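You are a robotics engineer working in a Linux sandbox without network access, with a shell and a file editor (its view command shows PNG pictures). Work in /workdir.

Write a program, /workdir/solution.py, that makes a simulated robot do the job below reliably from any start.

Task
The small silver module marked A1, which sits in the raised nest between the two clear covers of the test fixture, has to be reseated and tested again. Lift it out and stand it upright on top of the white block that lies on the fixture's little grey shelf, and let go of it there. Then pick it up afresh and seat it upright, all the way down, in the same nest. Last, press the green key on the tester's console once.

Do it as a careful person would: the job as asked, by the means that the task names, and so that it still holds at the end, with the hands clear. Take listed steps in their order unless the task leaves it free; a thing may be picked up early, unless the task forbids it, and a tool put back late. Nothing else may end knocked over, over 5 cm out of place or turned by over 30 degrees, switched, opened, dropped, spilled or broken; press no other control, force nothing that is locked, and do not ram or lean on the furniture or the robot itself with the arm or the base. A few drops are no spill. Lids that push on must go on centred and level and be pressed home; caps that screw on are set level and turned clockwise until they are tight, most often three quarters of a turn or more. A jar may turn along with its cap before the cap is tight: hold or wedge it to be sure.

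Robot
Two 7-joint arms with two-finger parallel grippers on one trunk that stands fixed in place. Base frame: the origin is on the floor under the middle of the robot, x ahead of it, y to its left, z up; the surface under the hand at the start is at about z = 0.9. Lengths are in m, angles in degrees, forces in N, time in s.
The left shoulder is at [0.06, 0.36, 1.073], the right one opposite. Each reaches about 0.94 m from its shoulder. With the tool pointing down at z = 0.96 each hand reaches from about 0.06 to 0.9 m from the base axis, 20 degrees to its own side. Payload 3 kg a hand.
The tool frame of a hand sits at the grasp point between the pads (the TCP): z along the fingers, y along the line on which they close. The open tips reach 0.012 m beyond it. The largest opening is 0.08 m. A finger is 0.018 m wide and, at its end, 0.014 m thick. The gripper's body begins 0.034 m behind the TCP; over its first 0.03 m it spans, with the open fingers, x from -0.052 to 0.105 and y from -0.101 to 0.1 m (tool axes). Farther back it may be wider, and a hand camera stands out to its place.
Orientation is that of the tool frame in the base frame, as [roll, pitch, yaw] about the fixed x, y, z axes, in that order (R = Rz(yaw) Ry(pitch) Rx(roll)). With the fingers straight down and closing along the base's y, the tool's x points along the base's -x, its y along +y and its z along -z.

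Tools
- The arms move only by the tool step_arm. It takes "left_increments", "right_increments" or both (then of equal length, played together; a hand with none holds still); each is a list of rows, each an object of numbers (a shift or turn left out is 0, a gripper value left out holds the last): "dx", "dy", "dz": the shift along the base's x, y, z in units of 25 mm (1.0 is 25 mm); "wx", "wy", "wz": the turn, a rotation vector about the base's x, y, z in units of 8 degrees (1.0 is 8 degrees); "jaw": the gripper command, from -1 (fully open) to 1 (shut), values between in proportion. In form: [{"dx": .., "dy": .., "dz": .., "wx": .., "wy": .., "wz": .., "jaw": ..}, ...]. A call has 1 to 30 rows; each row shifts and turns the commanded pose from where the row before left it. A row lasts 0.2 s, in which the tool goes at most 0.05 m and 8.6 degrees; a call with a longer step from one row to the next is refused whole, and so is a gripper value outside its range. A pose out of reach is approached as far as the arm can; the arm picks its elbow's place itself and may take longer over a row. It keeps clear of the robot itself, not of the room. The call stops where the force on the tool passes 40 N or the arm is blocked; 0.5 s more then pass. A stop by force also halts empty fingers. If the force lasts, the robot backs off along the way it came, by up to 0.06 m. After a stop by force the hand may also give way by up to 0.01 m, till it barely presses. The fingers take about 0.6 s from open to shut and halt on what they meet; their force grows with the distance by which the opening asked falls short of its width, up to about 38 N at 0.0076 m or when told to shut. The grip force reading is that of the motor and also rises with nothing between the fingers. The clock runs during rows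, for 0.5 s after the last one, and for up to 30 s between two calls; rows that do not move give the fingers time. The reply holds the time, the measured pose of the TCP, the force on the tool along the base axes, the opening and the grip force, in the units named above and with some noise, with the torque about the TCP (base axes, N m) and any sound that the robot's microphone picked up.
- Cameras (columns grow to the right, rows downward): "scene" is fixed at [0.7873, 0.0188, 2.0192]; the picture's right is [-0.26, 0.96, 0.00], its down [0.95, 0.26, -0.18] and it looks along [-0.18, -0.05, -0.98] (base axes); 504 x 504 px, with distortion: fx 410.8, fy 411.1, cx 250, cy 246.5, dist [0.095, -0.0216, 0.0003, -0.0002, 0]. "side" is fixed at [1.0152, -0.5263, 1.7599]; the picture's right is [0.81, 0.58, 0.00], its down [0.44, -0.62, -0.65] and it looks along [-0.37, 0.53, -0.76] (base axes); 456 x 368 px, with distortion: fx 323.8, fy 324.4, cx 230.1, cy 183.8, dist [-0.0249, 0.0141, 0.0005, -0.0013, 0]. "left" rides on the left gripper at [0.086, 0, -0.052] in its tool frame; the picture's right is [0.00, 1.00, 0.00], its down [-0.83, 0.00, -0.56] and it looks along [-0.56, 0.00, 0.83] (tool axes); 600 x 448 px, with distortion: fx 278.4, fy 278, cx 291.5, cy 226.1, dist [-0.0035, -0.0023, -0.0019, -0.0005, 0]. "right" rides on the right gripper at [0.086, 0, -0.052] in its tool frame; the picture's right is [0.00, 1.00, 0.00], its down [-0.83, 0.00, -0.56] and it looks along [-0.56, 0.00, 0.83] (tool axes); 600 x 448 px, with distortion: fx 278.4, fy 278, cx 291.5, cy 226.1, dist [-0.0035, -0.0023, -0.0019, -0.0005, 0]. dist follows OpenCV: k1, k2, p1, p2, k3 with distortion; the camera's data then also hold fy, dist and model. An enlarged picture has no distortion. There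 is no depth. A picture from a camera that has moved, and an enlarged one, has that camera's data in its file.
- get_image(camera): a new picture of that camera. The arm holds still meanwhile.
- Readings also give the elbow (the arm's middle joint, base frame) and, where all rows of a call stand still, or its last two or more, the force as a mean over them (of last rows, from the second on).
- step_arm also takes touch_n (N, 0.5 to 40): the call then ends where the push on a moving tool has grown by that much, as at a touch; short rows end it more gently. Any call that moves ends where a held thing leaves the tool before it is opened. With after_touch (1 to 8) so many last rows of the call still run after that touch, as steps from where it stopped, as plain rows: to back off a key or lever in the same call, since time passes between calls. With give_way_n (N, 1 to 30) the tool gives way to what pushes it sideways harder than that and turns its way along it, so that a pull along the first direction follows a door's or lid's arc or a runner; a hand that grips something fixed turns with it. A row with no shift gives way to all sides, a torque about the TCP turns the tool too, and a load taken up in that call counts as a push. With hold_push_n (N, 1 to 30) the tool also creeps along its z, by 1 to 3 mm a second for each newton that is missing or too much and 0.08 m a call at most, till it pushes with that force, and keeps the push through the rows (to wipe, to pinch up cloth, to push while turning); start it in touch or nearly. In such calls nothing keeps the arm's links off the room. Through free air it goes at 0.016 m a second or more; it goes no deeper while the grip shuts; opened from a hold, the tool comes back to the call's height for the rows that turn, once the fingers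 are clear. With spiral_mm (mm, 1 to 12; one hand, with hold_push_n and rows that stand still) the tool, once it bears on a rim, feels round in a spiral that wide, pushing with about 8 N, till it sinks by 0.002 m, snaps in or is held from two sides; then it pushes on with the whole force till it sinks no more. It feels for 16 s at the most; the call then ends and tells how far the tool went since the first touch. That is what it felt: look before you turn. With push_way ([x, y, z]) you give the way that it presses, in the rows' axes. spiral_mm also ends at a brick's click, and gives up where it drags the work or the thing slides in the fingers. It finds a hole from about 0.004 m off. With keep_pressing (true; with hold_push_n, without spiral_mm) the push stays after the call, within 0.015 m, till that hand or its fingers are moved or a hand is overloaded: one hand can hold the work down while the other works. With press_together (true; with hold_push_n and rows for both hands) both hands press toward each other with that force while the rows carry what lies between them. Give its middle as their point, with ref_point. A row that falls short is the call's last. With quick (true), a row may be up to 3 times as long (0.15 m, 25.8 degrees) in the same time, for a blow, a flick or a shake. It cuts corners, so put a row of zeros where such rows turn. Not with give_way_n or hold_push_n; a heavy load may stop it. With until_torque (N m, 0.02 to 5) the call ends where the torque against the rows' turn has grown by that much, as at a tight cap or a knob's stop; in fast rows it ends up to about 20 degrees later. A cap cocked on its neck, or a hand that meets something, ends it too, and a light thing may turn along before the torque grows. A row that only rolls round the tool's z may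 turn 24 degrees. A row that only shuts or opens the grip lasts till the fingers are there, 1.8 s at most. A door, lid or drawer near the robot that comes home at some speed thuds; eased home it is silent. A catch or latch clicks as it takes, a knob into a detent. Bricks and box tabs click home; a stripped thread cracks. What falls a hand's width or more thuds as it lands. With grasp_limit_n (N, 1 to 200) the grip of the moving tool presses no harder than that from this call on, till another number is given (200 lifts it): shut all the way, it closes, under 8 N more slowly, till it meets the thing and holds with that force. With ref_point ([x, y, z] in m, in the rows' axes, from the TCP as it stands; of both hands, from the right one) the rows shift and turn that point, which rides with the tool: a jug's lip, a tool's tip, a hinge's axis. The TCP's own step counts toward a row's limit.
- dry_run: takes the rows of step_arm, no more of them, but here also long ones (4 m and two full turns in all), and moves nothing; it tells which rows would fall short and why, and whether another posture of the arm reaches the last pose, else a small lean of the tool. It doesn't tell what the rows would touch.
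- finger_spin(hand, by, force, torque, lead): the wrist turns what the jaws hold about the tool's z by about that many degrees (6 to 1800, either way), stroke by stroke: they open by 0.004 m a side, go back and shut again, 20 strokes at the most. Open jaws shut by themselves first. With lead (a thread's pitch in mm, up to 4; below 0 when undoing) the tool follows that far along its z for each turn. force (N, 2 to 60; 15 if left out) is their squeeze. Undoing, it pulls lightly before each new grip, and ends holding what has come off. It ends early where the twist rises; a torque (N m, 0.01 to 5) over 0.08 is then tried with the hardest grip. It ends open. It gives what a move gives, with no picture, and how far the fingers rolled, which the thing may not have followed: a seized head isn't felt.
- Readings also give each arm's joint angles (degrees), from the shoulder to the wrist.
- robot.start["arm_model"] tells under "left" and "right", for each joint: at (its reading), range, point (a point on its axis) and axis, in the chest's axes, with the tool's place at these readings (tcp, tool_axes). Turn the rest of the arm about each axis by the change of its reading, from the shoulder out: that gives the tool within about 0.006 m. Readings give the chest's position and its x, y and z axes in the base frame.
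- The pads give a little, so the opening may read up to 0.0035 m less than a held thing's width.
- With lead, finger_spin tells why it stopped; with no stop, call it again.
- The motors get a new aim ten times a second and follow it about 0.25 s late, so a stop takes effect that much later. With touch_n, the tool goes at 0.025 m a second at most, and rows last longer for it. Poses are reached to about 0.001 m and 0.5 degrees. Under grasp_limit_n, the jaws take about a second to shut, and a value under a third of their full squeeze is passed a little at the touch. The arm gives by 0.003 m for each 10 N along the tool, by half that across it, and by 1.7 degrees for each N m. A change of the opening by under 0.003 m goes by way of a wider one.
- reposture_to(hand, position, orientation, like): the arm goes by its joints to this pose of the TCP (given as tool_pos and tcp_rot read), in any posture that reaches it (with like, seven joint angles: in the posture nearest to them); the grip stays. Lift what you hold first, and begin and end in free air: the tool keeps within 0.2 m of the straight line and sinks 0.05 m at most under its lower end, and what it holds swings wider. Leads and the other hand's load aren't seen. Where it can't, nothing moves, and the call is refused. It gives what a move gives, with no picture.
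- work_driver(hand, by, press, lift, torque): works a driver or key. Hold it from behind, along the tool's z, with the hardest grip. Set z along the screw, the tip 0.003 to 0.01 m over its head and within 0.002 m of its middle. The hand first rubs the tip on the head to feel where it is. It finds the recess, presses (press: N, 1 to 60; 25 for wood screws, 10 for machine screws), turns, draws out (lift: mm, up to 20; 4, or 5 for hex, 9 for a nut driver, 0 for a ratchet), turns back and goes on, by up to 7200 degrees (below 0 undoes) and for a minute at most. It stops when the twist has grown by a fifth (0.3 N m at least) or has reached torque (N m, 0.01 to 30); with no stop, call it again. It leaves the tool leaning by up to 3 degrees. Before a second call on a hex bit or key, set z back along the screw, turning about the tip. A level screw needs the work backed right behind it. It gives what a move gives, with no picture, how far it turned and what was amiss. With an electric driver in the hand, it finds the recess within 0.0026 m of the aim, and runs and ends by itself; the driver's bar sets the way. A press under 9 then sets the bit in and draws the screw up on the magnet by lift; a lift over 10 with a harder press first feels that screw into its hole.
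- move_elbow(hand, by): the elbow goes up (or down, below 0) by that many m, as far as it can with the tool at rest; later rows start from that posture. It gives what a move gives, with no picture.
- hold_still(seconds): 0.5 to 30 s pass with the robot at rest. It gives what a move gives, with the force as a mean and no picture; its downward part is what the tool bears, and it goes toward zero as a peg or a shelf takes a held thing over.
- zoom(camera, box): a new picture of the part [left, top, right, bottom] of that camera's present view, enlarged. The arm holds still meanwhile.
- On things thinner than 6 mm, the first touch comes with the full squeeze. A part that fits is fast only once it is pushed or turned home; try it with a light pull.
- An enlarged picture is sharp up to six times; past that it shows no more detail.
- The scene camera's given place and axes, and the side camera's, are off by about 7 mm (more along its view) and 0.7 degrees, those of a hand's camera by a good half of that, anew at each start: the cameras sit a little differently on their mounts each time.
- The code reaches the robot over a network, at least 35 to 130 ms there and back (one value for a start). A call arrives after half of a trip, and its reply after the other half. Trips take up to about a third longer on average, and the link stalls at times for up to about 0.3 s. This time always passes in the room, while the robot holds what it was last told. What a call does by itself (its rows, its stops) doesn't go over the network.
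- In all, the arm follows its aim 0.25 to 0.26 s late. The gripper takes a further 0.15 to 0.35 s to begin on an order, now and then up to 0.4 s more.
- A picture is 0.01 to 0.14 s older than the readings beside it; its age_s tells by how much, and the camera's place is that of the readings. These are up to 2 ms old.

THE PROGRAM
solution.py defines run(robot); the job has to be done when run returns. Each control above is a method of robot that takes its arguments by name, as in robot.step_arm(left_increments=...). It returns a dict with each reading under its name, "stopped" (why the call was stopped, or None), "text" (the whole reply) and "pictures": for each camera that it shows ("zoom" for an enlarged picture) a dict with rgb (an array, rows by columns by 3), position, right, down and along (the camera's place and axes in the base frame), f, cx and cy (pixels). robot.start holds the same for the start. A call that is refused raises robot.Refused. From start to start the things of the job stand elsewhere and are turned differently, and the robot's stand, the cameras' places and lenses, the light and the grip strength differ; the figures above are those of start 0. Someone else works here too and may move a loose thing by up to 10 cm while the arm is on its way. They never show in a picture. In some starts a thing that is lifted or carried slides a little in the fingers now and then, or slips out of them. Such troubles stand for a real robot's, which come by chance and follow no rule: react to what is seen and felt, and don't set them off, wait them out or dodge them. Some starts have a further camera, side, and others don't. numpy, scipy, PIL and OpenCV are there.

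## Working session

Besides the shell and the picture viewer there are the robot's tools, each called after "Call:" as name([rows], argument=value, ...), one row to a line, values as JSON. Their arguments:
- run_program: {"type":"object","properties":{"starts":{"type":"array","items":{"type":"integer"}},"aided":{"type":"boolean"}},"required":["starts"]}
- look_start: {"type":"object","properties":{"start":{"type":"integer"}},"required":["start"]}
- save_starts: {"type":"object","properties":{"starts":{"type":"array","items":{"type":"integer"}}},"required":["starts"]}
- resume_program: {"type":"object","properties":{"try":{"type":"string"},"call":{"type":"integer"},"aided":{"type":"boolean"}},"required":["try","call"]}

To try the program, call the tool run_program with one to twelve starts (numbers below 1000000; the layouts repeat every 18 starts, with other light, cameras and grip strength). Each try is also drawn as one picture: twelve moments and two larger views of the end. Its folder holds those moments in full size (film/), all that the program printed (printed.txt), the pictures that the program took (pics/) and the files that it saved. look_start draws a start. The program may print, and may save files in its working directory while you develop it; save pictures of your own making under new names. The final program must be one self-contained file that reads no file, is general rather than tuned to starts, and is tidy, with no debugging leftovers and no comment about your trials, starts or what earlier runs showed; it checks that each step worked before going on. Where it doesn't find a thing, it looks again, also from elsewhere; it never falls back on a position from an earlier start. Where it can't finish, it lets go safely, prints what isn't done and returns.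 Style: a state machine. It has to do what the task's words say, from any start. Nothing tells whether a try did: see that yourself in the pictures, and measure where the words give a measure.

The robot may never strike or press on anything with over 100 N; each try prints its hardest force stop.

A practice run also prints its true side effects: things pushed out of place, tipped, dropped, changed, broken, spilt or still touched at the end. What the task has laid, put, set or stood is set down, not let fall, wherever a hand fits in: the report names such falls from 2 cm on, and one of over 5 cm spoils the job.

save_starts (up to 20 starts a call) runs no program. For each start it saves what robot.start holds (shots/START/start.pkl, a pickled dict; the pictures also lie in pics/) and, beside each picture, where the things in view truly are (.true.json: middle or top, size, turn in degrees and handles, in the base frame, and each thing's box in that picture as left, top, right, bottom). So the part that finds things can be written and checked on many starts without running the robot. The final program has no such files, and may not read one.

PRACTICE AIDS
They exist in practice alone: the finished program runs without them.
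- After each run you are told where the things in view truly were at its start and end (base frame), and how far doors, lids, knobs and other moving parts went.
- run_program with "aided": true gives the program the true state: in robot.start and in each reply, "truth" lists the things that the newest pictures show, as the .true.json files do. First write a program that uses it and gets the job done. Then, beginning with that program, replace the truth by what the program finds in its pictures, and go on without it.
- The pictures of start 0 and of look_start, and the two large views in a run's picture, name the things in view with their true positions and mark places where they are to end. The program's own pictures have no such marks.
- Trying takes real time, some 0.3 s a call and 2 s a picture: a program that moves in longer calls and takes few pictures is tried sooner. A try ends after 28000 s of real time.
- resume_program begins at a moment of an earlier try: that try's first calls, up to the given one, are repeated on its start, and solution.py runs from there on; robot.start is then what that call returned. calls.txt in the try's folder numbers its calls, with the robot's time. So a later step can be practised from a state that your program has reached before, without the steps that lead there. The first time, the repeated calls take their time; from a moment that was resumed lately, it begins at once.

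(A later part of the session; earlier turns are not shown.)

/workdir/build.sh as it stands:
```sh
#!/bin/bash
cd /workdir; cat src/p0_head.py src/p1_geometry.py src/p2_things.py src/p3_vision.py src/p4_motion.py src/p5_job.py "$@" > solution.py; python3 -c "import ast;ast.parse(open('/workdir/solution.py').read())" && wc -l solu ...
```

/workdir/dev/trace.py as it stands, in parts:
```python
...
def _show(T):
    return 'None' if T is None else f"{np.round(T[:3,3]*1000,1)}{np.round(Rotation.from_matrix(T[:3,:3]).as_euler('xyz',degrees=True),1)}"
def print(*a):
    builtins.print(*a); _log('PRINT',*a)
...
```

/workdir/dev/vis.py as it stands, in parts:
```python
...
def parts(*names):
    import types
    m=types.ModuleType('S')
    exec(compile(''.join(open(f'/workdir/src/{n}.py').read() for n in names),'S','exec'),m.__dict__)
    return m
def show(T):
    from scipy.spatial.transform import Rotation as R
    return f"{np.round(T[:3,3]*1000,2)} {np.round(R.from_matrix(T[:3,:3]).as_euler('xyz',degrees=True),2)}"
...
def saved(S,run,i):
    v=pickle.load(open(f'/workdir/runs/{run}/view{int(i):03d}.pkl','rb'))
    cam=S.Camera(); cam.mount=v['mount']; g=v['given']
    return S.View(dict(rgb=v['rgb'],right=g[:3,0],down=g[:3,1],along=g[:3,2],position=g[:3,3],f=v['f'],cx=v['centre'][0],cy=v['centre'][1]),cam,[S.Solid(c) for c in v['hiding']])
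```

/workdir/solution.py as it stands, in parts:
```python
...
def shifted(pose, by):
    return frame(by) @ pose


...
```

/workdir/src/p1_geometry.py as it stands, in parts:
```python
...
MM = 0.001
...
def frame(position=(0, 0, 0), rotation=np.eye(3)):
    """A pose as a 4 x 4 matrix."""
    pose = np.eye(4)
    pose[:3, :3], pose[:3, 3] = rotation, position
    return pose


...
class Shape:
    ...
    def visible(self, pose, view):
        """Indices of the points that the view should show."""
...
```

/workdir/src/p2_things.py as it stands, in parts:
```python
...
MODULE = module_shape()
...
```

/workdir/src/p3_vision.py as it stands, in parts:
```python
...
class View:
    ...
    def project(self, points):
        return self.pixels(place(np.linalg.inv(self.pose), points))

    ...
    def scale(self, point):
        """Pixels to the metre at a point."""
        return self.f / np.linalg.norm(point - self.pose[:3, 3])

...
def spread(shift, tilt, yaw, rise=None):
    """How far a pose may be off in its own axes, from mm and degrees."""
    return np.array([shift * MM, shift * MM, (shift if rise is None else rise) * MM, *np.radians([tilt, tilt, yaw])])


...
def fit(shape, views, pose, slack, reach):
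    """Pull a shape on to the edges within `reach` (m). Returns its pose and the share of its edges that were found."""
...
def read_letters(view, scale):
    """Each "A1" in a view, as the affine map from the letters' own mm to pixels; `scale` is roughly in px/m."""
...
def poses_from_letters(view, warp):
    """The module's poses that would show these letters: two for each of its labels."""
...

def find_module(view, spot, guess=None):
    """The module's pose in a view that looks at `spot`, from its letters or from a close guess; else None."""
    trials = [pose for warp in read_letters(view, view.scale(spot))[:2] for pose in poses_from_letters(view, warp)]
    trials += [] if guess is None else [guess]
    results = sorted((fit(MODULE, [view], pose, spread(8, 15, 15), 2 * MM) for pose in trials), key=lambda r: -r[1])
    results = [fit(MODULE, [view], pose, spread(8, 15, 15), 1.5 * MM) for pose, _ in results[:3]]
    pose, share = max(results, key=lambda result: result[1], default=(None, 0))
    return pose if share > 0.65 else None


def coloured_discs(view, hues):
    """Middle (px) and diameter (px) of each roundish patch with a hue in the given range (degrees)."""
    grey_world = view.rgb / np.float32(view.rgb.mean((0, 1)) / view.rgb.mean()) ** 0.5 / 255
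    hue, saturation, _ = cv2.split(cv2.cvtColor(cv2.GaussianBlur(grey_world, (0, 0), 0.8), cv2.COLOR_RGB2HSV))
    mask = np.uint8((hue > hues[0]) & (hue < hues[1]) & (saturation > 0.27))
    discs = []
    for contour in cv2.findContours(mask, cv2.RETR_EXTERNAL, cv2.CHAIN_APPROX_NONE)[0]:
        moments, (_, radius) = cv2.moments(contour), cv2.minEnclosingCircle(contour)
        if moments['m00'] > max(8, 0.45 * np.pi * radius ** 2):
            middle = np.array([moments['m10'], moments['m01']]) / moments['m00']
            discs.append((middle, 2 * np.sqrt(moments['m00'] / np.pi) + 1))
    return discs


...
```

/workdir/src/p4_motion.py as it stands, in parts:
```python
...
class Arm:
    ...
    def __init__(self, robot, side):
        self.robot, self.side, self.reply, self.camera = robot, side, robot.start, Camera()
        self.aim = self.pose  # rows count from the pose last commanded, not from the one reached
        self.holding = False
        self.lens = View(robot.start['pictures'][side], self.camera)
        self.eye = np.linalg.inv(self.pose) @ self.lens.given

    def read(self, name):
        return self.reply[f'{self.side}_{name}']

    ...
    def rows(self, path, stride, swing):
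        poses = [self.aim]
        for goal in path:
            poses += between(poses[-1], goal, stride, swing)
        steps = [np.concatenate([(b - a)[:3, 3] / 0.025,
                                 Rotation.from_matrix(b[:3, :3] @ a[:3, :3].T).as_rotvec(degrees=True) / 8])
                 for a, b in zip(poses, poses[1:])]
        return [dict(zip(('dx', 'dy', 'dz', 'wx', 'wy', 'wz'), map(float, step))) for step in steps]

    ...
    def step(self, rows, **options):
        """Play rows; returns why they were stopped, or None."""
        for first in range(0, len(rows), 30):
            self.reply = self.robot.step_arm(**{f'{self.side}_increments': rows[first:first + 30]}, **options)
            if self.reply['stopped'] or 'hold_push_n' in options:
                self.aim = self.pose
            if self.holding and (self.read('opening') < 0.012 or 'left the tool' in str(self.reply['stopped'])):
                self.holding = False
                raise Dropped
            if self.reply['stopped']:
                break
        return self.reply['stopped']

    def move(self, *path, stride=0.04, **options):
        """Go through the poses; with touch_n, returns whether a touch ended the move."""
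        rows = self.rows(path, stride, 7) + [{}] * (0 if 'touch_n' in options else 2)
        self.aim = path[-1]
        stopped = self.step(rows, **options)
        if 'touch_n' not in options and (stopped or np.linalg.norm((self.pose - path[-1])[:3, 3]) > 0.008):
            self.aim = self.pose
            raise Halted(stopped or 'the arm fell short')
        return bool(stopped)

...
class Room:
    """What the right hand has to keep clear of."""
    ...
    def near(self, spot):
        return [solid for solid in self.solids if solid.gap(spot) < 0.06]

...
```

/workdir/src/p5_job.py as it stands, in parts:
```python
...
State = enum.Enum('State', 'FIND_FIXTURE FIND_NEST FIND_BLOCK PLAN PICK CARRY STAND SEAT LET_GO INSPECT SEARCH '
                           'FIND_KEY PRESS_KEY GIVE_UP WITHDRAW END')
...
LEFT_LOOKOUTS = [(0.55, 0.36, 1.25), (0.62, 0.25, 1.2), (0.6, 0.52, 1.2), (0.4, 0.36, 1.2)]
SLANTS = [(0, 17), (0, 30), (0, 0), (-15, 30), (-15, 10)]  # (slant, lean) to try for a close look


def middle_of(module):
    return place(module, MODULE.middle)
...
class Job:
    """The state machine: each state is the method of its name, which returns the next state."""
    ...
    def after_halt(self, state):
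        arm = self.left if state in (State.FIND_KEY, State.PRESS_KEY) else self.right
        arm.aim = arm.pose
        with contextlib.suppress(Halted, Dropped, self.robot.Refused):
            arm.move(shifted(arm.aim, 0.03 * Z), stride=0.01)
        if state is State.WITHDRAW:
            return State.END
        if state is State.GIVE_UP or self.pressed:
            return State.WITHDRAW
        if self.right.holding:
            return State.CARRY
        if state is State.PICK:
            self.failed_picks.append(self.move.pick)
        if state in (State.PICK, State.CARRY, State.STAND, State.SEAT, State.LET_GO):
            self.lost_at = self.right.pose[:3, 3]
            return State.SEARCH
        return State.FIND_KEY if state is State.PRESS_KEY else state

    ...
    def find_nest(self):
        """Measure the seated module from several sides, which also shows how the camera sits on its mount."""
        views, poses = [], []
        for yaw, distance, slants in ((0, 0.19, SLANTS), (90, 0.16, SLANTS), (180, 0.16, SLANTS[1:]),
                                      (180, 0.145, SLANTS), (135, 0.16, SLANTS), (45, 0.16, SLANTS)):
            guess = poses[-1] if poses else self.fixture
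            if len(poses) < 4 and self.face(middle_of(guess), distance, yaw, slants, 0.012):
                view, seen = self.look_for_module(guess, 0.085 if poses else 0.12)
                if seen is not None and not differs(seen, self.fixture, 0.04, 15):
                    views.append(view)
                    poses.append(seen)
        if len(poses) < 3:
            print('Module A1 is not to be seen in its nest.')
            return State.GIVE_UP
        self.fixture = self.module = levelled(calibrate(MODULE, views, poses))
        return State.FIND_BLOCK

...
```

```bash
cd /workdir && cat > dev/t11.py <<'EOF'
import sys; sys.path.insert(0,'/workdir/dev')
from vis import *
S=parts('p0_head','p1_geometry','p2_things','p3_vision','p4_motion')
fx=S.frame([.849,-.3293,.945])
for i in (8,15,27,28,29,6,33,47):
    v=saved(S,'011_start0',i); spot=fx[:3,3] if i!=33 else np.array([.649,-.181,1.01])
    if i in (8,15,27): v.hiding+=S.Room(fx).near(spot)
    print(i)
    for warp in S.read_letters(v,v.scale(spot))[:2]:
        for T in S.poses_from_letters(v,warp):
            T,s=S.fit(S.MODULE,[v],T,S.spread(8,15,15),.002); T,s=S.fit(S.MODULE,[v],T,S.spread(8,15,15),.0015)
            n=len(S.MODULE.visible(T,v)); print('   ',show(T),round(s,2),n,round((s-.4)*n))
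EOF
python3 dev/t11.py
```

```text
8
    [ 848.45 -329.34  945.28] [0.11 1.07 0.28] 0.85 681 304
    [ 823.6  -329.49  951.43] [-1.35 63.6  -1.66] 0.44 862 35
    [ 833.76 -329.16  951.83] [ 7.67 86.49  7.88] 0.43 848 22
    [ 817.68 -328.98  967.37] [178.93  27.57 178.46] 0.46 492 31
    [ 795.59 -337.56  913.14] [-90.09  -1.25 -89.72] 0.0 0 0
    [ 792.56 -337.94  934.6 ] [-156.09   -0.8   -89.55] 0.83 47 20
    [ 795.53 -324.36  912.85] [90.09  1.25 90.28] 0.0 0 0
    [ 792.32 -324.01  934.19] [155.96   1.22  90.76] 0.88 40 19
15
    [ 848.64 -328.96  945.68] [0.47 0.7  0.19] 0.81 681 279
    [ 823.62 -329.62  952.5 ] [-2.12 64.59 -1.45] 0.44 841 32
    [ 833.11 -328.38  952.  ] [42.95 87.09 42.64] 0.42 897 17
    [ 818.53 -329.32  970.53] [-179.27   23.7  -179.18] 0.39 440 -5
    [ 795.3  -336.59  913.58] [-90.11   0.16 -90.08] 0.0 0 0
    [ 792.89 -339.64  934.68] [-155.98  -11.01  -81.62] 0.83 41 18
    [ 795.32 -323.39  913.62] [90.11 -0.16 89.92] 0.0 0 0
    [ 792.54 -323.54  934.8 ] [157.24   1.77  91.19] 0.86 45 21
27
    [ 843.01 -352.76  961.58] [ -5.01 -18.88  86.5 ] 0.25 912 -139
    [ 839.39 -351.11  994.16] [176.05 -86.23 -84.96] 0.26 753 -106
    [ 841.38 -375.29  961.68] [-16.6   72.57  68.91] 0.33 528 -36
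    [ 840.42 -352.84  975.56] [-1.02 -2.75 88.49] 0.31 814 -73
    [ 848.46 -351.81  943.78] [-72.83  -1.01  -1.13] 0.75 390 136
    [ 848.28 -327.39  944.55] [0.91 0.36 0.26] 0.74 831 283
    [ 835.63 -347.85  940.91] [ 70.84   3.18 176.02] 0.62 405 88
    [ 833.86 -329.24  945.59] [  -0.46   -1.89 -176.17] 0.46 711 42
28
    [ 844.85 -355.94  958.1 ] [-15.38  10.83  75.15] 0.19 977 -202
    [ 838.85 -339.49  995.95] [-160.89  -87.23 -114.66] 0.34 628 -35
    [ 839.22 -374.24  967.23] [-126.03   70.75  -48.81] 0.23 562 -96
    [ 838.66 -341.68  974.78] [-2.18  2.44 86.91] 0.35 646 -31
    [ 848.15 -357.95  949.4 ] [-100.9   -14.75  -11.89] 0.6 412 81
    [ 848.83 -328.84  944.5 ] [0.25 0.64 0.37] 0.81 888 364
    [ 835.1  -356.67  947.83] [100.99  14.91 167.35] 0.35 551 -30
    [ 835.88 -328.79  944.44] [-2.5000e-01 -6.0000e-02 -1.7989e+02] 0.44 699 29
29
    [ 848.75 -328.67  945.72] [1.25 0.88 0.19] 0.83 683 291
    [ 829.6  -328.88  949.93] [ 0.85 49.07  0.07] 0.5 880 86
    [ 830.18 -329.39  950.75] [-171.59   87.16 -171.25] 0.47 473 34
    [ 819.56 -328.71  961.12] [177.55  46.14 177.45] 0.6 414 84
    [ 805.69 -336.98  915.54] [-90.39  -1.01 -89.74] 0.0 0 0
    [ 801.28 -336.75  930.53] [-137.8    -1.14  -89.68] 0.0 18 -7
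    [ 805.63 -323.78  915.3 ] [90.39  1.01 90.26] 0.0 0 0
    [ 801.21 -323.55  930.27] [137.8    1.14  90.32] 0.0 4 -2
6
    [ 848.76 -328.8   944.49] [-0.12  0.7   0.15] 0.76 610 217
    [ 826.29 -329.16  947.84] [-1.5  55.12 -0.98] 0.53 660 84
    [ 831.04 -327.95  949.54] [107.23  87.78 106.92] 0.42 633 10
    [ 817.37 -328.18  961.44] [177.64  36.34 177.34] 0.47 397 27
    [ 807.79 -336.4   924.54] [-90.61  -0.2  -89.87] 0.0 0 0
    [ 803.71 -337.63  940.48] [-138.88    0.57  -89.05] 0.12 78 -22
    [ 807.76 -323.2   924.49] [90.61  0.2  90.13] 0.0 0 0
    [ 805.15 -322.59  942.18] [149.73  -3.38  87.75] 0.64 80 19
33
    [ 649.27 -181.08 1006.47] [ 0.15 -0.32  0.15] 0.77 588 218
    [ 615.02 -182.53 1037.3 ] [-177.53   49.95 -174.23] 0.42 500 9
    [ 630.23 -180.46 1009.78] [93.26 89.01 90.9 ] 0.28 733 -85
    [ 628.93 -181.16 1048.72] [-177.64  -40.83 -177.66] 0.59 241 45
    [ 598.72 -189.06 1004.62] [-87.78  -1.13 -90.12] 0.32 608 -51
    [ 614.87 -188.03 1037.89] [139.06  -2.1  -85.06] 0.37 256 -8
    [ 599.01 -175.56 1004.62] [8.780e+01 8.000e-02 8.957e+01] 0.28 580 -68
    [ 611.92 -175.09 1036.95] [-141.99    1.76   94.39] 0.36 269 -12
47
    [ 847.43 -329.38  971.66] [-0.31  0.49 -0.11] 0.76 607 221
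    [ 813.24 -331.25  988.73] [-156.95   80.96 -153.35] 0.49 463 40
    [ 828.29 -329.96  974.87] [-112.87   88.01 -112.56] 0.26 744 -103
    [ 818.06 -329.99 1005.24] [-176.09   -8.87 -176.06] 0.61 266 56
    [ 803.32 -336.63  966.92] [-91.62   0.52 -90.88] 0.33 574 -43
    [ 807.97 -336.69  995.41] [170.52  -3.58 -85.87] 0.4 258 1
    [ 803.57 -324.49  967.31] [92.21  1.7  91.4 ] 0.29 527 -59
    [ 806.46 -323.53  994.13] [-170.7     5.03   96.08] 0.38 277 -7
```

```bash
cd /workdir && python3 - <<'EOF'
import re
p='src/p3_vision.py'; s=open(p).read()
old=s[s.index('def find_module('):s.index('def coloured_discs')]
new='''def find_module(view, spot, guess=None):
    """The module's pose in a view that looks at `spot`, from its letters or from a close guess; else None."""
    def fitted(poses, reach):
        results = [fit(MODULE, [view], pose, spread(8, 15, 15), reach) for pose in poses]
        return sorted(((pose, share, (share - 0.4) * len(MODULE.visible(pose, view))) for pose, share in results),
                      key=lambda result: -result[2])

    trials = [pose for warp in read_letters(view, view.scale(spot))[:2] for pose in poses_from_letters(view, warp)]
    rough = fitted(trials + ([] if guess is None else [guess]), 2 * MM)
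    for pose, share, support in fitted([pose for pose, _, _ in rough[:3]], 1.5 * MM)[:1]:
        if share > 0.65 and support > 100:
            return pose
    return None


'''
s=s.replace(old,new); open(p,'w').write(s)

p='src/p4_motion.py'; s=open(p).read()
s=s.replace("        self.aim = self.pose  # rows count from the pose last commanded, not from the one reached\n","")
s=s.replace("poses = [self.aim]","poses = [self.pose]")
s=s.replace("""            if self.reply['stopped'] or 'hold_push_n' in options:
                self.aim = self.pose
""","")
s=s.replace("""        self.aim = path[-1]
        stopped""","        stopped")
s=s.replace("""            self.aim = self.pose
            raise Halted""","            raise Halted")
s=s.replace("self.aim","self.pose")
open(p,'w').write(s)
p='src/p5_job.py'; s=open(p).read()
s=s.replace("        arm.aim = arm.pose\n","").replace(".aim",".pose")
open(p,'w').write(s)
EOF
grep -n "aim" src/*.py; sed -n 60,125p src/p4_motion.py
```

```text
    def pose(self):
        return frame(self.read('tool_pos'), Rotation.from_euler('xyz', self.read('tcp_rot'), degrees=True).as_matrix())

    def rows(self, path, stride, swing):
        poses = [self.pose]
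        for goal in path:
            poses += between(poses[-1], goal, stride, swing)
        steps = [np.concatenate([(b - a)[:3, 3] / 0.025,
                                 Rotation.from_matrix(b[:3, :3] @ a[:3, :3].T).as_rotvec(degrees=True) / 8])
                 for a, b in zip(poses, poses[1:])]
        return [dict(zip(('dx', 'dy', 'dz', 'wx', 'wy', 'wz'), map(float, step))) for step in steps]

    def reaches(self, path):
        try:
            reply = self.robot.dry_run(**{f'{self.side}_increments': self.rows(path, 1.0, 40)})
        except self.robot.Refused:
            return False
        return 'would fall short' not in reply['text']

    def step(self, rows, **options):
        """Play rows; returns why they were stopped, or None."""
        for first in range(0, len(rows), 30):
            self.reply = self.robot.step_arm(**{f'{self.side}_increments': rows[first:first + 30]}, **options)
            if self.holding and (self.read('opening') < 0.012 or 'left the tool' in str(self.reply['stopped'])):
                self.holding = False
                raise Dropped
            if self.reply['stopped']:
                break
        return self.reply['stopped']

    def move(self, *path, stride=0.04, **options):
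        """Go through the poses; with touch_n, returns whether a touch ended the move."""
        rows = self.rows(path, stride, 7) + [{}] * (0 if 'touch_n' in options else 2)
        stopped = self.step(rows, **options)
        if 'touch_n' not in options and (stopped or np.linalg.norm((self.pose - path[-1])[:3, 3]) > 0.008):
            raise Halted(stopped or 'the arm fell short')
        return bool(stopped)

    def settle(self, goal):
        """Go to a pose nearby as exactly as the joints allow."""
        self.move(goal, stride=0.01)
        for _ in range(3):
            off = (goal - self.pose)[:3, 3]
            if np.abs(off[:2]).max() < 0.4 * MM:
                break
            self.move(shifted(self.pose, 0.8 * off))

    def feel(self, shift, force):
        """Go by a shift slowly, till the hand meets something."""
        return self.move(shifted(self.pose, shift), stride=0.002, touch_n=force)

    def set_jaws(self, opening):
        self.step([{'jaw': float(1 - 2 * min(opening, OPEN) / OPEN)}] + [{}] * 4)

    def picture(self, middle, width, hiding=()):
        """A view of the part of the camera's picture that is `width` px wide about `middle`."""
        half = self.lens.size / 2 * np.clip(width / self.lens.size[0], 1 / 6, 1)
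        middle = np.clip(middle, half, self.lens.size - half)
        reply = self.robot.zoom(camera=self.side, box=[int(round(v)) for v in (*middle - half, *middle + half)])
        fingers = [solid.at(self.pose) for solid in hand_solids(self.read('opening'))[:4]]
        return View(reply['pictures']['zoom'], self.camera, fingers + list(hiding))

    def look(self, spot, width, hiding=()):
        """A view that is `width` m wide about a spot."""
        local = place(np.linalg.inv(self.pose @ self.eye @ self.camera.mount), spot)
        return self.picture(self.lens.pixels(local), width * self.lens.f / max(local[2], 0.02), hiding)
```

```bash
cd /workdir && python3 - <<'EOF'
p='src/p4_motion.py'; s=open(p).read()
s=s.replace("self.move(shifted(self.pose, 0.8 * off))","self.move(shifted(goal, -0.2 * off))")
open(p,'w').write(s)
p='src/p5_job.py'; s=open(p).read()
old=s[s.index("        for yaw, distance, slants in ((0, 0.19"):s.index("            guess = poses[-1] if poses")]
s=s.replace(old,"        for yaw, distance, slants in SURVEY:\n")
s=s.replace("if len(poses) < 4 and self.face","if len(poses) < 5 and self.face")
s=s.replace("""to try for a close look
""","""to try for a close look
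SURVEY = [(0, 0.19, SLANTS), (90, 0.16, [(20, 17), (15, 30)]), (90, 0.16, [(-25, 17), (-25, 30)]),
          (180, 0.16, [(0, 48), (0, 35)]), (180, 0.145, SLANTS), (135, 0.16, SLANTS), (45, 0.16, SLANTS)]
""")
open(p,'w').write(s)
EOF
cat > dev/only_nest.py <<'EOF'

_fb=Job.find_block
def _fb2(self):
    _fb(self); print('fixture',_show(self.fixture),'mount',_show(self.right.camera.mount),'block',_show(self.block)); return State.END
Job.find_block=_fb2
EOF
./build.sh dev/trace.py dev/only_nest.py && python3 -c "import ast;ast.parse(open('solution.py').read())"
```

```text
1235 solution.py
```

Call:
run_program(starts=[0,5,17,11,7,1])

```text
start 0: the program ran to its end; ended at 28 s after 20 calls; force stops 0; side effects: none; picture: runs/012_start0/film.png
truly, at the start (base frame, m): small silver module middle [0.848, -0.329, 0.96], turned 90.0 degrees; white setting block middle [0.649, -0.179, 0.964], turned 90.0 degrees; green test key middle [0.792, 0.315, 0.963], slid to -0.0 (shut 0.0, open 0.004); small silver module middle [0.647, 0.218, 0.918], turned 87.0 degrees; small silver module middle [0.647, 0.273, 0.918], turned 89.0 degrees
truly, at the end (base frame, m): small silver module middle [0.848, -0.329, 0.96], turned 90.0 degrees; white setting block middle [0.649, -0.179, 0.964], turned 90.0 degrees; green test key middle [0.792, 0.315, 0.963], slid to -0.0 (shut 0.0, open 0.004); right clamp lever middle [0.765, -0.08, 0.957], turned to -0.0 degrees (shut 0.0, open 59.0); right clamp bar middle [0.765, -0.104, 0.917], turned to -1.0 degrees (shut -3.0, open 90.0); insulation test cover middle [0.835, -0.226, 0.932], turned to -0.0 degrees (shut 0.0, open 100.0); steel earthing plate middle [0.82, -0.115, 0.921], turned 90.0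 degrees; green earth wire middle [0.882, -0.366, 0.958]; long steel shim middle [0.908, -0.182, 0.903], turned 88.0 degrees; large flanged bush middle [0.917, -0.124, 0.913], turned 90.0 degrees; programming cover middle [0.837, -0.432, 0.933], turned to -0.0 degrees (shut 0.0, open 100.0); test probe middle [0.925, -0.329, 0.941], slid to -0.0 (shut 0.0, open 0.012); red emergency stop middle [0.797, 0.094, 0.986], slid to 0.0 (shut 0.0, open 0.008); small silver module middle [0.647, 0.383, 0.918], turned 93.0 degrees; small silver module middle [0.647, 0.328, 0.918], turned 91.0 degrees; small silver module middle [0.647, 0.273, 0.918], turned 89.0 degrees
truly, parts that move: green test key slides from 0 (shut) to 4 (open) mm: -0 at the start, -0 to -0 on the way, -0 at the end; blue program key slides from 0 (shut) to 4 (open) mm: -0 at the start, -0 to -0 on the way, -0 at the end; yellow insulation key slides from 0 (shut) to 4 (open) mm: -0 at the start, -0 to -0 on the way, -0 at the end; insulation test cover turns from 0 (shut) to 100 (open) degrees: -0 at the start, -0 to -0 on the way, -0 at the end; programming cover turns from 0 (shut) to 100 (open) degrees: -0 at the start, -0 to -0 on the way, -0 at the end; test probe slides from 0 (shut) to 12 (open) mm: -0 at the start, -0 to -0 on the way, -0 at the end; right clamp bar turns from -3 (shut) to 90 (open) degrees: -1 at the start, -1 to -1 on the way, -1 at the end; right clamp lever turns from 0 (shut) to 59 (open) degrees: -0 at the start, -0 to -0 on the way, -0 at the end
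fixture [ 848.  -329.2  947.4][ 0.  0. -0.] mount [-3.3 -1.7  9.9][-0.2  0.1  0.3] block [ 649.2 -179.5  972. ][ 0.   0.  89.9]
Not done: standing the module on the block, seating the module, pressing the green key.

start 5: the program ran to its end; ended at 29 s after 20 calls; force stops 0; side effects: none; picture: runs/012_start5/film.png
truly, at the start (base frame, m): small silver module middle [0.898, -0.329, 0.96], turned 90.0 degrees; white setting block middle [0.698, -0.171, 0.964], turned 3.0 degrees; green test key middle [0.842, 0.315, 0.963], slid to -0.0 (shut 0.0, open 0.004); right clamp lever middle [0.815, -0.08, 0.957], turned to -0.0 degrees (shut 0.0, open 59.0); right clamp bar middle [0.815, -0.104, 0.917], turned to -1.0 degrees (shut -3.0, open 90.0); small silver module middle [0.681, 0.273, 0.918], turned 89.0 degrees; small silver module middle [0.681, 0.328, 0.918], turned 91.0 degrees; small silver module middle [0.681, 0.218, 0.918], turned 87.0 degrees; small silver module middle [0.681, 0.383, 0.918], turned 93.0 degrees; insulation test cover middle [0.885, -0.226, 0.932], turned to -0.0 degrees (shut 0.0, open 100.0)
truly, at the end (base frame, m): small silver module middle [0.898, -0.329, 0.96], turned 90.0 degrees; white setting block middle [0.698, -0.171, 0.964], turned 3.0 degrees; green test key middle [0.842, 0.315, 0.963], slid to -0.0 (shut 0.0, open 0.004); right clamp lever middle [0.815, -0.08, 0.957], turned to -0.0 degrees (shut 0.0, open 59.0); right clamp bar middle [0.815, -0.104, 0.917], turned to -1.0 degrees (shut -3.0, open 90.0); insulation test cover middle [0.885, -0.226, 0.932], turned to -0.0 degrees (shut 0.0, open 100.0); steel earthing plate middle [0.87, -0.115, 0.921], turned 90.0 degrees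; green earth wire middle [0.932, -0.366, 0.958]; long steel shim middle [0.958, -0.182, 0.903], turned 88.0 degrees; large flanged bush middle [0.967, -0.124, 0.913], turned 90.0 degrees; programming cover middle [0.887, -0.432, 0.933], turned to -0.0 degrees (shut 0.0, open 100.0); test probe middle [0.975, -0.329, 0.941], slid to -0.0 (shut 0.0, open 0.012); red emergency stop middle [0.847, 0.094, 0.986], slid to 0.0 (shut 0.0, open 0.008); small silver module middle [0.681, 0.383, 0.918], turned 93.0 degrees; small silver module middle [0.681, 0.328, 0.918], turned 91.0 degrees; small silver module middle [0.681, 0.273, 0.918], turned 89.0 degrees
truly, parts that move: green test key slides from 0 (shut) to 4 (open) mm: -0 at the start, -0 to -0 on the way, -0 at the end; right clamp lever turns from 0 (shut) to 59 (open) degrees: -0 at the start, -0 to -0 on the way, -0 at the end; right clamp bar turns from -3 (shut) to 90 (open) degrees: -1 at the start, -1 to -1 on the way, -1 at the end; insulation test cover turns from 0 (shut) to 100 (open) degrees: -0 at the start, -0 to -0 on the way, -0 at the end; blue program key slides from 0 (shut) to 4 (open) mm: -0 at the start, -0 to -0 on the way, -0 at the end; programming cover turns from 0 (shut) to 100 (open) degrees: -0 at the start, -0 to -0 on the way, -0 at the end; test probe slides from 0 (shut) to 12 (open) mm: -0 at the start, -0 to -0 on the way, -0 at the end; left clamp bar turns from -3 (shut) to 90 (open) degrees: -1.7 at the start, -1.7 to -1.7 on the way, -1.7 at the end
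fixture [ 898.1 -329.4  947.7][ 0.   0.  -0.4] mount [ 0.6 -1.8  5.2][-0.3 -0.1  0.4] block [ 697.7 -170.7  972.5][0.  0.  2.4]
Not done: standing the module on the block, seating the module, pressing the green key.

start 17: the program ran to its end; ended at 27 s after 20 calls; force stops 0; side effects: none; picture: runs/012_start17/film.png
truly, at the start (base frame, m): small silver module middle [0.848, -0.279, 0.96], turned 90.0 degrees; white setting block middle [0.645, -0.151, 0.964], turned 92.0 degrees; green test key middle [0.792, 0.365, 0.963], slid to -0.0 (shut 0.0, open 0.004); small silver module middle [0.655, 0.323, 0.918], turned 89.0 degrees; small silver module middle [0.655, 0.268, 0.918], turned 87.0 degrees; small silver module middle [0.655, 0.378, 0.918], turned 91.0 degrees; small silver module middle [0.655, 0.433, 0.918], turned 93.0 degrees; small silver module middle [0.715, 0.323, 0.918], turned 90.0 degrees; small silver module middle [0.715, 0.268, 0.918], turned 88.0 degrees; black module tray middle [0.685, 0.35, 0.906], turned 90.0 degrees; blue program key middle [0.792, 0.313, 0.963], slid to -0.0 (shut 0.0, open 0.004); yellow insulation key middle [0.792, 0.261, 0.963], slid to -0.0 (shut 0.0, open 0.004); small silver module middle [0.715, 0.378, 0.918], turned 92.0 degrees; white reset key middle [0.792, 0.209, 0.963], slid to -0.0 (shut 0.0, open 0.004); red emergency stop middle [0.797, 0.144, 0.986], slid to 0.0 (shut 0.0, open 0.008); test voltage dial middle [0.858, 0.286, 0.965], turned to 45.0 degrees (shut 0.0, open 90.0)
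truly, at the end (base frame, m): small silver module middle [0.848, -0.279, 0.96], turned 90.0 degrees; white setting block middle [0.645, -0.151, 0.964], turned 92.0 degrees; green test key middle [0.792, 0.365, 0.963], slid to -0.0 (shut 0.0, open 0.004); right clamp lever middle [0.765, -0.03, 0.957], turned to -0.0 degrees (shut 0.0, open 59.0); right clamp bar middle [0.765, -0.054, 0.917], turned to -1.0 degrees (shut -3.0, open 90.0); insulation test cover middle [0.835, -0.176, 0.932], turned to -0.0 degrees (shut 0.0, open 100.0); steel earthing plate middle [0.82, -0.065, 0.921], turned 90.0 degrees; green earth wire middle [0.882, -0.316, 0.958]; long steel shim middle [0.908, -0.132, 0.903], turned 88.0 degrees; large flanged bush middle [0.917, -0.074, 0.913], turned 90.0 degrees; programming cover middle [0.837, -0.382, 0.933], turned to -0.0 degrees (shut 0.0, open 100.0); test probe middle [0.925, -0.279, 0.941], slid to -0.0 (shut 0.0, open 0.012); red emergency stop middle [0.797, 0.144, 0.986], slid to 0.0 (shut 0.0, open 0.008); small silver module middle [0.655, 0.378, 0.918], turned 91.0 degrees; small silver module middle [0.655, 0.323, 0.918], turned 89.0 degrees; small silver module middle [0.655, 0.433, 0.918], turned 93.0 degrees
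truly, parts that move: green test key slides from 0 (shut) to 4 (open) mm: -0 at the start, -0 to -0 on the way, -0 at the end; blue program key slides from 0 (shut) to 4 (open) mm: -0 at the start, -0 to -0 on the way, -0 at the end; yellow insulation key slides from 0 (shut) to 4 (open) mm: -0 at the start, -0 to -0 on the way, -0 at the end; white reset key slides from 0 (shut) to 4 (open) mm: -0 at the start, -0 to -0 on the way, -0 at the end; red emergency stop slides from 0 (shut) to 8 (open) mm: 0 at the start, 0 to 0 on the way, 0 at the end; test voltage dial turns from 0 (shut) to 90 (open) degrees: 45 at the start, 45 to 45 on the way, 45 at the end; main switch turns from 0 (shut) to 90 (open) degrees: 90 at the start, 90 to 90 on the way, 90 at the end; insulation test cover turns from 0 (shut) to 100 (open) degrees: -0 at the start, -0 to -0 on the way, -0 at the end
fixture [ 847.9 -279.4  947.9][ 0.   0.  -0.3] mount [ 1.5 -0.1  5.3][-0.4 -0.   0.2] block [ 645.1 -150.9  973.2][ 0.   0.  91.7]
Not done: standing the module on the block, seating the module, pressing the green key.

start 11: the program ran to its end; ended at 28 s after 20 calls; force stops 0; side effects: none; picture: runs/012_start11/film.png
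truly, at the start (base frame, m): small silver module middle [0.898, -0.329, 0.96], turned 90.0 degrees; white setting block middle [0.699, -0.179, 0.964], turned 90.0 degrees; green test key middle [0.842, 0.315, 0.963], slid to -0.0 (shut 0.0, open 0.004); small silver module middle [0.655, 0.244, 0.918], turned 89.0 degrees; small silver module middle [0.655, 0.299, 0.918], turned 91.0 degrees; small silver module middle [0.655, 0.189, 0.918], turned 87.0 degrees; small silver module middle [0.655, 0.354, 0.918], turned 93.0 degrees; black module tray middle [0.685, 0.271, 0.906], turned 90.0 degrees; small silver module middle [0.715, 0.244, 0.918], turned 90.0 degrees; small silver module middle [0.715, 0.299, 0.918], turned 92.0 degrees; small silver module middle [0.715, 0.189, 0.918], turned 88.0 degrees; right clamp lever middle [0.815, -0.08, 0.957], turned to -0.0 degrees (shut 0.0, open 59.0); green circuit board middle [0.656, 0.452, 0.91], turned 93.0 degrees
truly, at the end (base frame, m): small silver module middle [0.898, -0.329, 0.96], turned 90.0 degrees; white setting block middle [0.699, -0.179, 0.964], turned 90.0 degrees; green test key middle [0.842, 0.315, 0.963], slid to -0.0 (shut 0.0, open 0.004); right clamp lever middle [0.815, -0.08, 0.957], turned to -0.0 degrees (shut 0.0, open 59.0); right clamp bar middle [0.815, -0.104, 0.917], turned to -1.0 degrees (shut -3.0, open 90.0); insulation test cover middle [0.885, -0.226, 0.932], turned to -0.0 degrees (shut 0.0, open 100.0); steel earthing plate middle [0.87, -0.115, 0.921], turned 90.0 degrees; green earth wire middle [0.932, -0.366, 0.958]; long steel shim middle [0.958, -0.182, 0.903], turned 88.0 degrees; large flanged bush middle [0.967, -0.124, 0.913], turned 90.0 degrees; programming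 cover middle [0.887, -0.432, 0.933], turned to -0.0 degrees (shut 0.0, open 100.0); test probe middle [0.975, -0.329, 0.941], slid to -0.0 (shut 0.0, open 0.012); small silver module middle [0.655, 0.354, 0.918], turned 93.0 degrees; red emergency stop middle [0.847, 0.094, 0.986], slid to 0.0 (shut 0.0, open 0.008); small silver module middle [0.655, 0.299, 0.918], turned 91.0 degrees; small silver module middle [0.655, 0.244, 0.918], turned 89.0 degrees
truly, parts that move: green test key slides from 0 (shut) to 4 (open) mm: -0 at the start, -0 to -0 on the way, -0 at the end; right clamp lever turns from 0 (shut) to 59 (open) degrees: -0 at the start, -0 to -0 on the way, -0 at the end; blue program key slides from 0 (shut) to 4 (open) mm: -0 at the start, -0 to -0 on the way, -0 at the end; insulation test cover turns from 0 (shut) to 100 (open) degrees: -0 at the start, -0 to -0 on the way, -0 at the end; programming cover turns from 0 (shut) to 100 (open) degrees: -0 at the start, -0 to -0 on the way, -0 at the end; test probe slides from 0 (shut) to 12 (open) mm: -0 at the start, -0 to -0 on the way, -0 at the end; right clamp bar turns from -3 (shut) to 90 (open) degrees: -1 at the start, -1 to -1 on the way, -1 at the end; left clamp bar turns from -3 (shut) to 90 (open) degrees: -1.7 at the start, -1.7 to -1.7 on the way, -1.7 at the end
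fixture [ 897.7 -329.3  947.1][0.  0.  0.3] mount [-1.3 -1.5  0. ][-0.3 -0.5 -0.2] block [ 698.9 -179.2  972.1][ 0.   0.  90.7]
Not done: standing the module on the block, seating the module, pressing the green key.

start 7: the program ran to its end; ended at 26 s after 20 calls; force stops 0; side effects: none; picture: runs/012_start7/film.png
truly, at the start (base frame, m): small silver module middle [0.848, -0.329, 0.96], turned 90.0 degrees; white setting block middle [0.65, -0.193, 0.964], turned 77.0 degrees; green test key middle [0.792, 0.315, 0.963], slid to -0.0 (shut 0.0, open 0.004); small silver module middle [0.605, 0.353, 0.918], turned 93.0 degrees; small silver module middle [0.605, 0.298, 0.918], turned 91.0 degrees; small silver module middle [0.605, 0.243, 0.918], turned 89.0 degrees; small silver module middle [0.665, 0.298, 0.918], turned 92.0 degrees; small silver module middle [0.665, 0.243, 0.918], turned 90.0 degrees; black module tray middle [0.635, 0.271, 0.906], turned 90.0 degrees; small silver module middle [0.605, 0.188, 0.918], turned 87.0 degrees; blue program key middle [0.792, 0.263, 0.963], slid to -0.0 (shut 0.0, open 0.004); green circuit board middle [0.606, 0.452, 0.91], turned 93.0 degrees; small silver module middle [0.665, 0.188, 0.918], turned 88.0 degrees; yellow insulation key middle [0.792, 0.211, 0.963], slid to -0.0 (shut 0.0, open 0.004); right clamp lever middle [0.765, -0.08, 0.957], turned to -0.0 degrees (shut 0.0, open 59.0); green circuit board middle [0.606, 0.526, 0.91], turned 94.0 degrees
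truly, at the end (base frame, m): small silver module middle [0.848, -0.329, 0.96], turned 90.0 degrees; white setting block middle [0.65, -0.193, 0.964], turned 77.0 degrees; green test key middle [0.792, 0.315, 0.963], slid to -0.0 (shut 0.0, open 0.004); right clamp lever middle [0.765, -0.08, 0.957], turned to -0.0 degrees (shut 0.0, open 59.0); right clamp bar middle [0.765, -0.104, 0.917], turned to -1.0 degrees (shut -3.0, open 90.0); insulation test cover middle [0.835, -0.227, 0.932], turned to -0.0 degrees (shut 0.0, open 100.0); steel earthing plate middle [0.82, -0.115, 0.921], turned 90.0 degrees; green earth wire middle [0.882, -0.366, 0.958]; long steel shim middle [0.908, -0.182, 0.903], turned 88.0 degrees; large flanged bush middle [0.917, -0.125, 0.913], turned 90.0 degrees; programming cover middle [0.837, -0.432, 0.933], turned to -0.0 degrees (shut 0.0, open 100.0); test probe middle [0.924, -0.329, 0.941], slid to -0.0 (shut 0.0, open 0.012); small silver module middle [0.605, 0.353, 0.918], turned 93.0 degrees; small silver module middle [0.605, 0.298, 0.918], turned 91.0 degrees; red emergency stop middle [0.797, 0.094, 0.986], slid to 0.0 (shut 0.0, open 0.008); small silver module middle [0.605, 0.243, 0.918], turned 89.0 degrees
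truly, parts that move: green test key slides from 0 (shut) to 4 (open) mm: -0 at the start, -0 to -0 on the way, -0 at the end; blue program key slides from 0 (shut) to 4 (open) mm: -0 at the start, -0 to -0 on the way, -0 at the end; yellow insulation key slides from 0 (shut) to 4 (open) mm: -0 at the start, -0 to -0 on the way, -0 at the end; right clamp lever turns from 0 (shut) to 59 (open) degrees: -0 at the start, -0 to -0 on the way, -0 at the end; insulation test cover turns from 0 (shut) to 100 (open) degrees: -0 at the start, -0 to -0 on the way, -0 at the end; programming cover turns from 0 (shut) to 100 (open) degrees: -0 at the start, -0 to -0 on the way, -0 at the end; test probe slides from 0 (shut) to 12 (open) mm: -0 at the start, -0 to -0 on the way, -0 at the end; right clamp bar turns from -3 (shut) to 90 (open) degrees: -1 at the start, -1 to -1 on the way, -1 at the end
fixture [ 847.5 -329.3  947. ][ 0.   0.  -0.5] mount [-1.   1.3  3.5][-0.3 -0.1  0.5] block [ 649.1 -193.1  971.6][ 0.   0.  76.7]
Not done: standing the module on the block, seating the module, pressing the green key.

start 1: the program ran to its end; ended at 27 s after 20 calls; force stops 0; side effects: none; picture: runs/012_start1/film.png
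truly, at the start (base frame, m): small silver module middle [0.848, -0.329, 0.96], turned 90.0 degrees; white setting block middle [0.649, -0.179, 0.964], turned 90.0 degrees; green test key middle [0.792, 0.315, 0.963], slid to -0.0 (shut 0.0, open 0.004); small silver module middle [0.605, 0.362, 0.918], turned 93.0 degrees; small silver module middle [0.605, 0.307, 0.918], turned 91.0 degrees; small silver module middle [0.665, 0.307, 0.918], turned 92.0 degrees; small silver module middle [0.605, 0.252, 0.918], turned 89.0 degrees; blue program key middle [0.792, 0.263, 0.963], slid to -0.0 (shut 0.0, open 0.004); small silver module middle [0.665, 0.252, 0.918], turned 90.0 degrees; black module tray middle [0.635, 0.279, 0.906], turned 90.0 degrees; small silver module middle [0.605, 0.197, 0.918], turned 87.0 degrees; green circuit board middle [0.606, 0.46, 0.91], turned 93.0 degrees; yellow insulation key middle [0.792, 0.211, 0.963], slid to -0.0 (shut 0.0, open 0.004); small silver module middle [0.665, 0.197, 0.918], turned 88.0 degrees; main switch middle [0.858, 0.308, 0.965], turned to 90.0 degrees (shut 0.0, open 90.0); white reset key middle [0.792, 0.159, 0.963], slid to -0.0 (shut 0.0, open 0.004)
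truly, at the end (base frame, m): small silver module middle [0.848, -0.329, 0.96], turned 90.0 degrees; white setting block middle [0.649, -0.179, 0.964], turned 90.0 degrees; green test key middle [0.792, 0.315, 0.963], slid to -0.0 (shut 0.0, open 0.004); right clamp lever middle [0.765, -0.08, 0.957], turned to -0.0 degrees (shut 0.0, open 59.0); right clamp bar middle [0.765, -0.104, 0.917], turned to -1.0 degrees (shut -3.0, open 90.0); insulation test cover middle [0.835, -0.226, 0.932], turned to -0.0 degrees (shut 0.0, open 100.0); steel earthing plate middle [0.82, -0.115, 0.921], turned 90.0 degrees; green earth wire middle [0.882, -0.366, 0.958]; long steel shim middle [0.908, -0.182, 0.903], turned 88.0 degrees; large flanged bush middle [0.917, -0.124, 0.913], turned 90.0 degrees; programming cover middle [0.837, -0.432, 0.933], turned to -0.0 degrees (shut 0.0, open 100.0); test probe middle [0.925, -0.329, 0.941], slid to -0.0 (shut 0.0, open 0.012); small silver module middle [0.605, 0.362, 0.918], turned 93.0 degrees; small silver module middle [0.605, 0.307, 0.918], turned 91.0 degrees; red emergency stop middle [0.797, 0.094, 0.986], slid to 0.0 (shut 0.0, open 0.008); small silver module middle [0.605, 0.252, 0.918], turned 89.0 degrees
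truly, parts that move: green test key slides from 0 (shut) to 4 (open) mm: -0 at the start, -0 to -0 on the way, -0 at the end; blue program key slides from 0 (shut) to 4 (open) mm: -0 at the start, -0 to -0 on the way, -0 at the end; yellow insulation key slides from 0 (shut) to 4 (open) mm: -0 at the start, -0 to -0 on the way, -0 at the end; main switch turns from 0 (shut) to 90 (open) degrees: 90 at the start, 90 to 90 on the way, 90 at the end; white reset key slides from 0 (shut) to 4 (open) mm: -0 at the start, -0 to -0 on the way, -0 at the end; insulation test cover turns from 0 (shut) to 100 (open) degrees: -0 at the start, -0 to -0 on the way, -0 at the end; programming cover turns from 0 (shut) to 100 (open) degrees: -0 at the start, -0 to -0 on the way, -0 at the end; test probe slides from 0 (shut) to 12 (open) mm: -0 at the start, -0 to -0 on the way, -0 at the end
fixture [ 847.6 -329.5  947. ][ 0.   0.  -0.7] mount [ 2.  -2.3  6.8][-0.  -0.7 -0.2] block [ 649.1 -178.8  972.6][ 0.   0.  89.5]
Not done: standing the module on the block, seating the module, pressing the green key.
```

```bash
cd /workdir && cat > dev/sumlog.sh <<'EOF'
#!/bin/bash
# compact view of logs: states and prints only
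for d in "$@"; do echo "== $d"; grep -E "^<|PRINT" /workdir/runs/$d/log.txt | grep -vE "^< (find_fixture|find_nest|let_go|carry|find_key|press_key|withdraw)" | cut -c1-${W:-150}; done
EOF
chmod +x dev/sumlog.sh; ./build.sh dev/trace.py
```

```text
1230 solution.py
```

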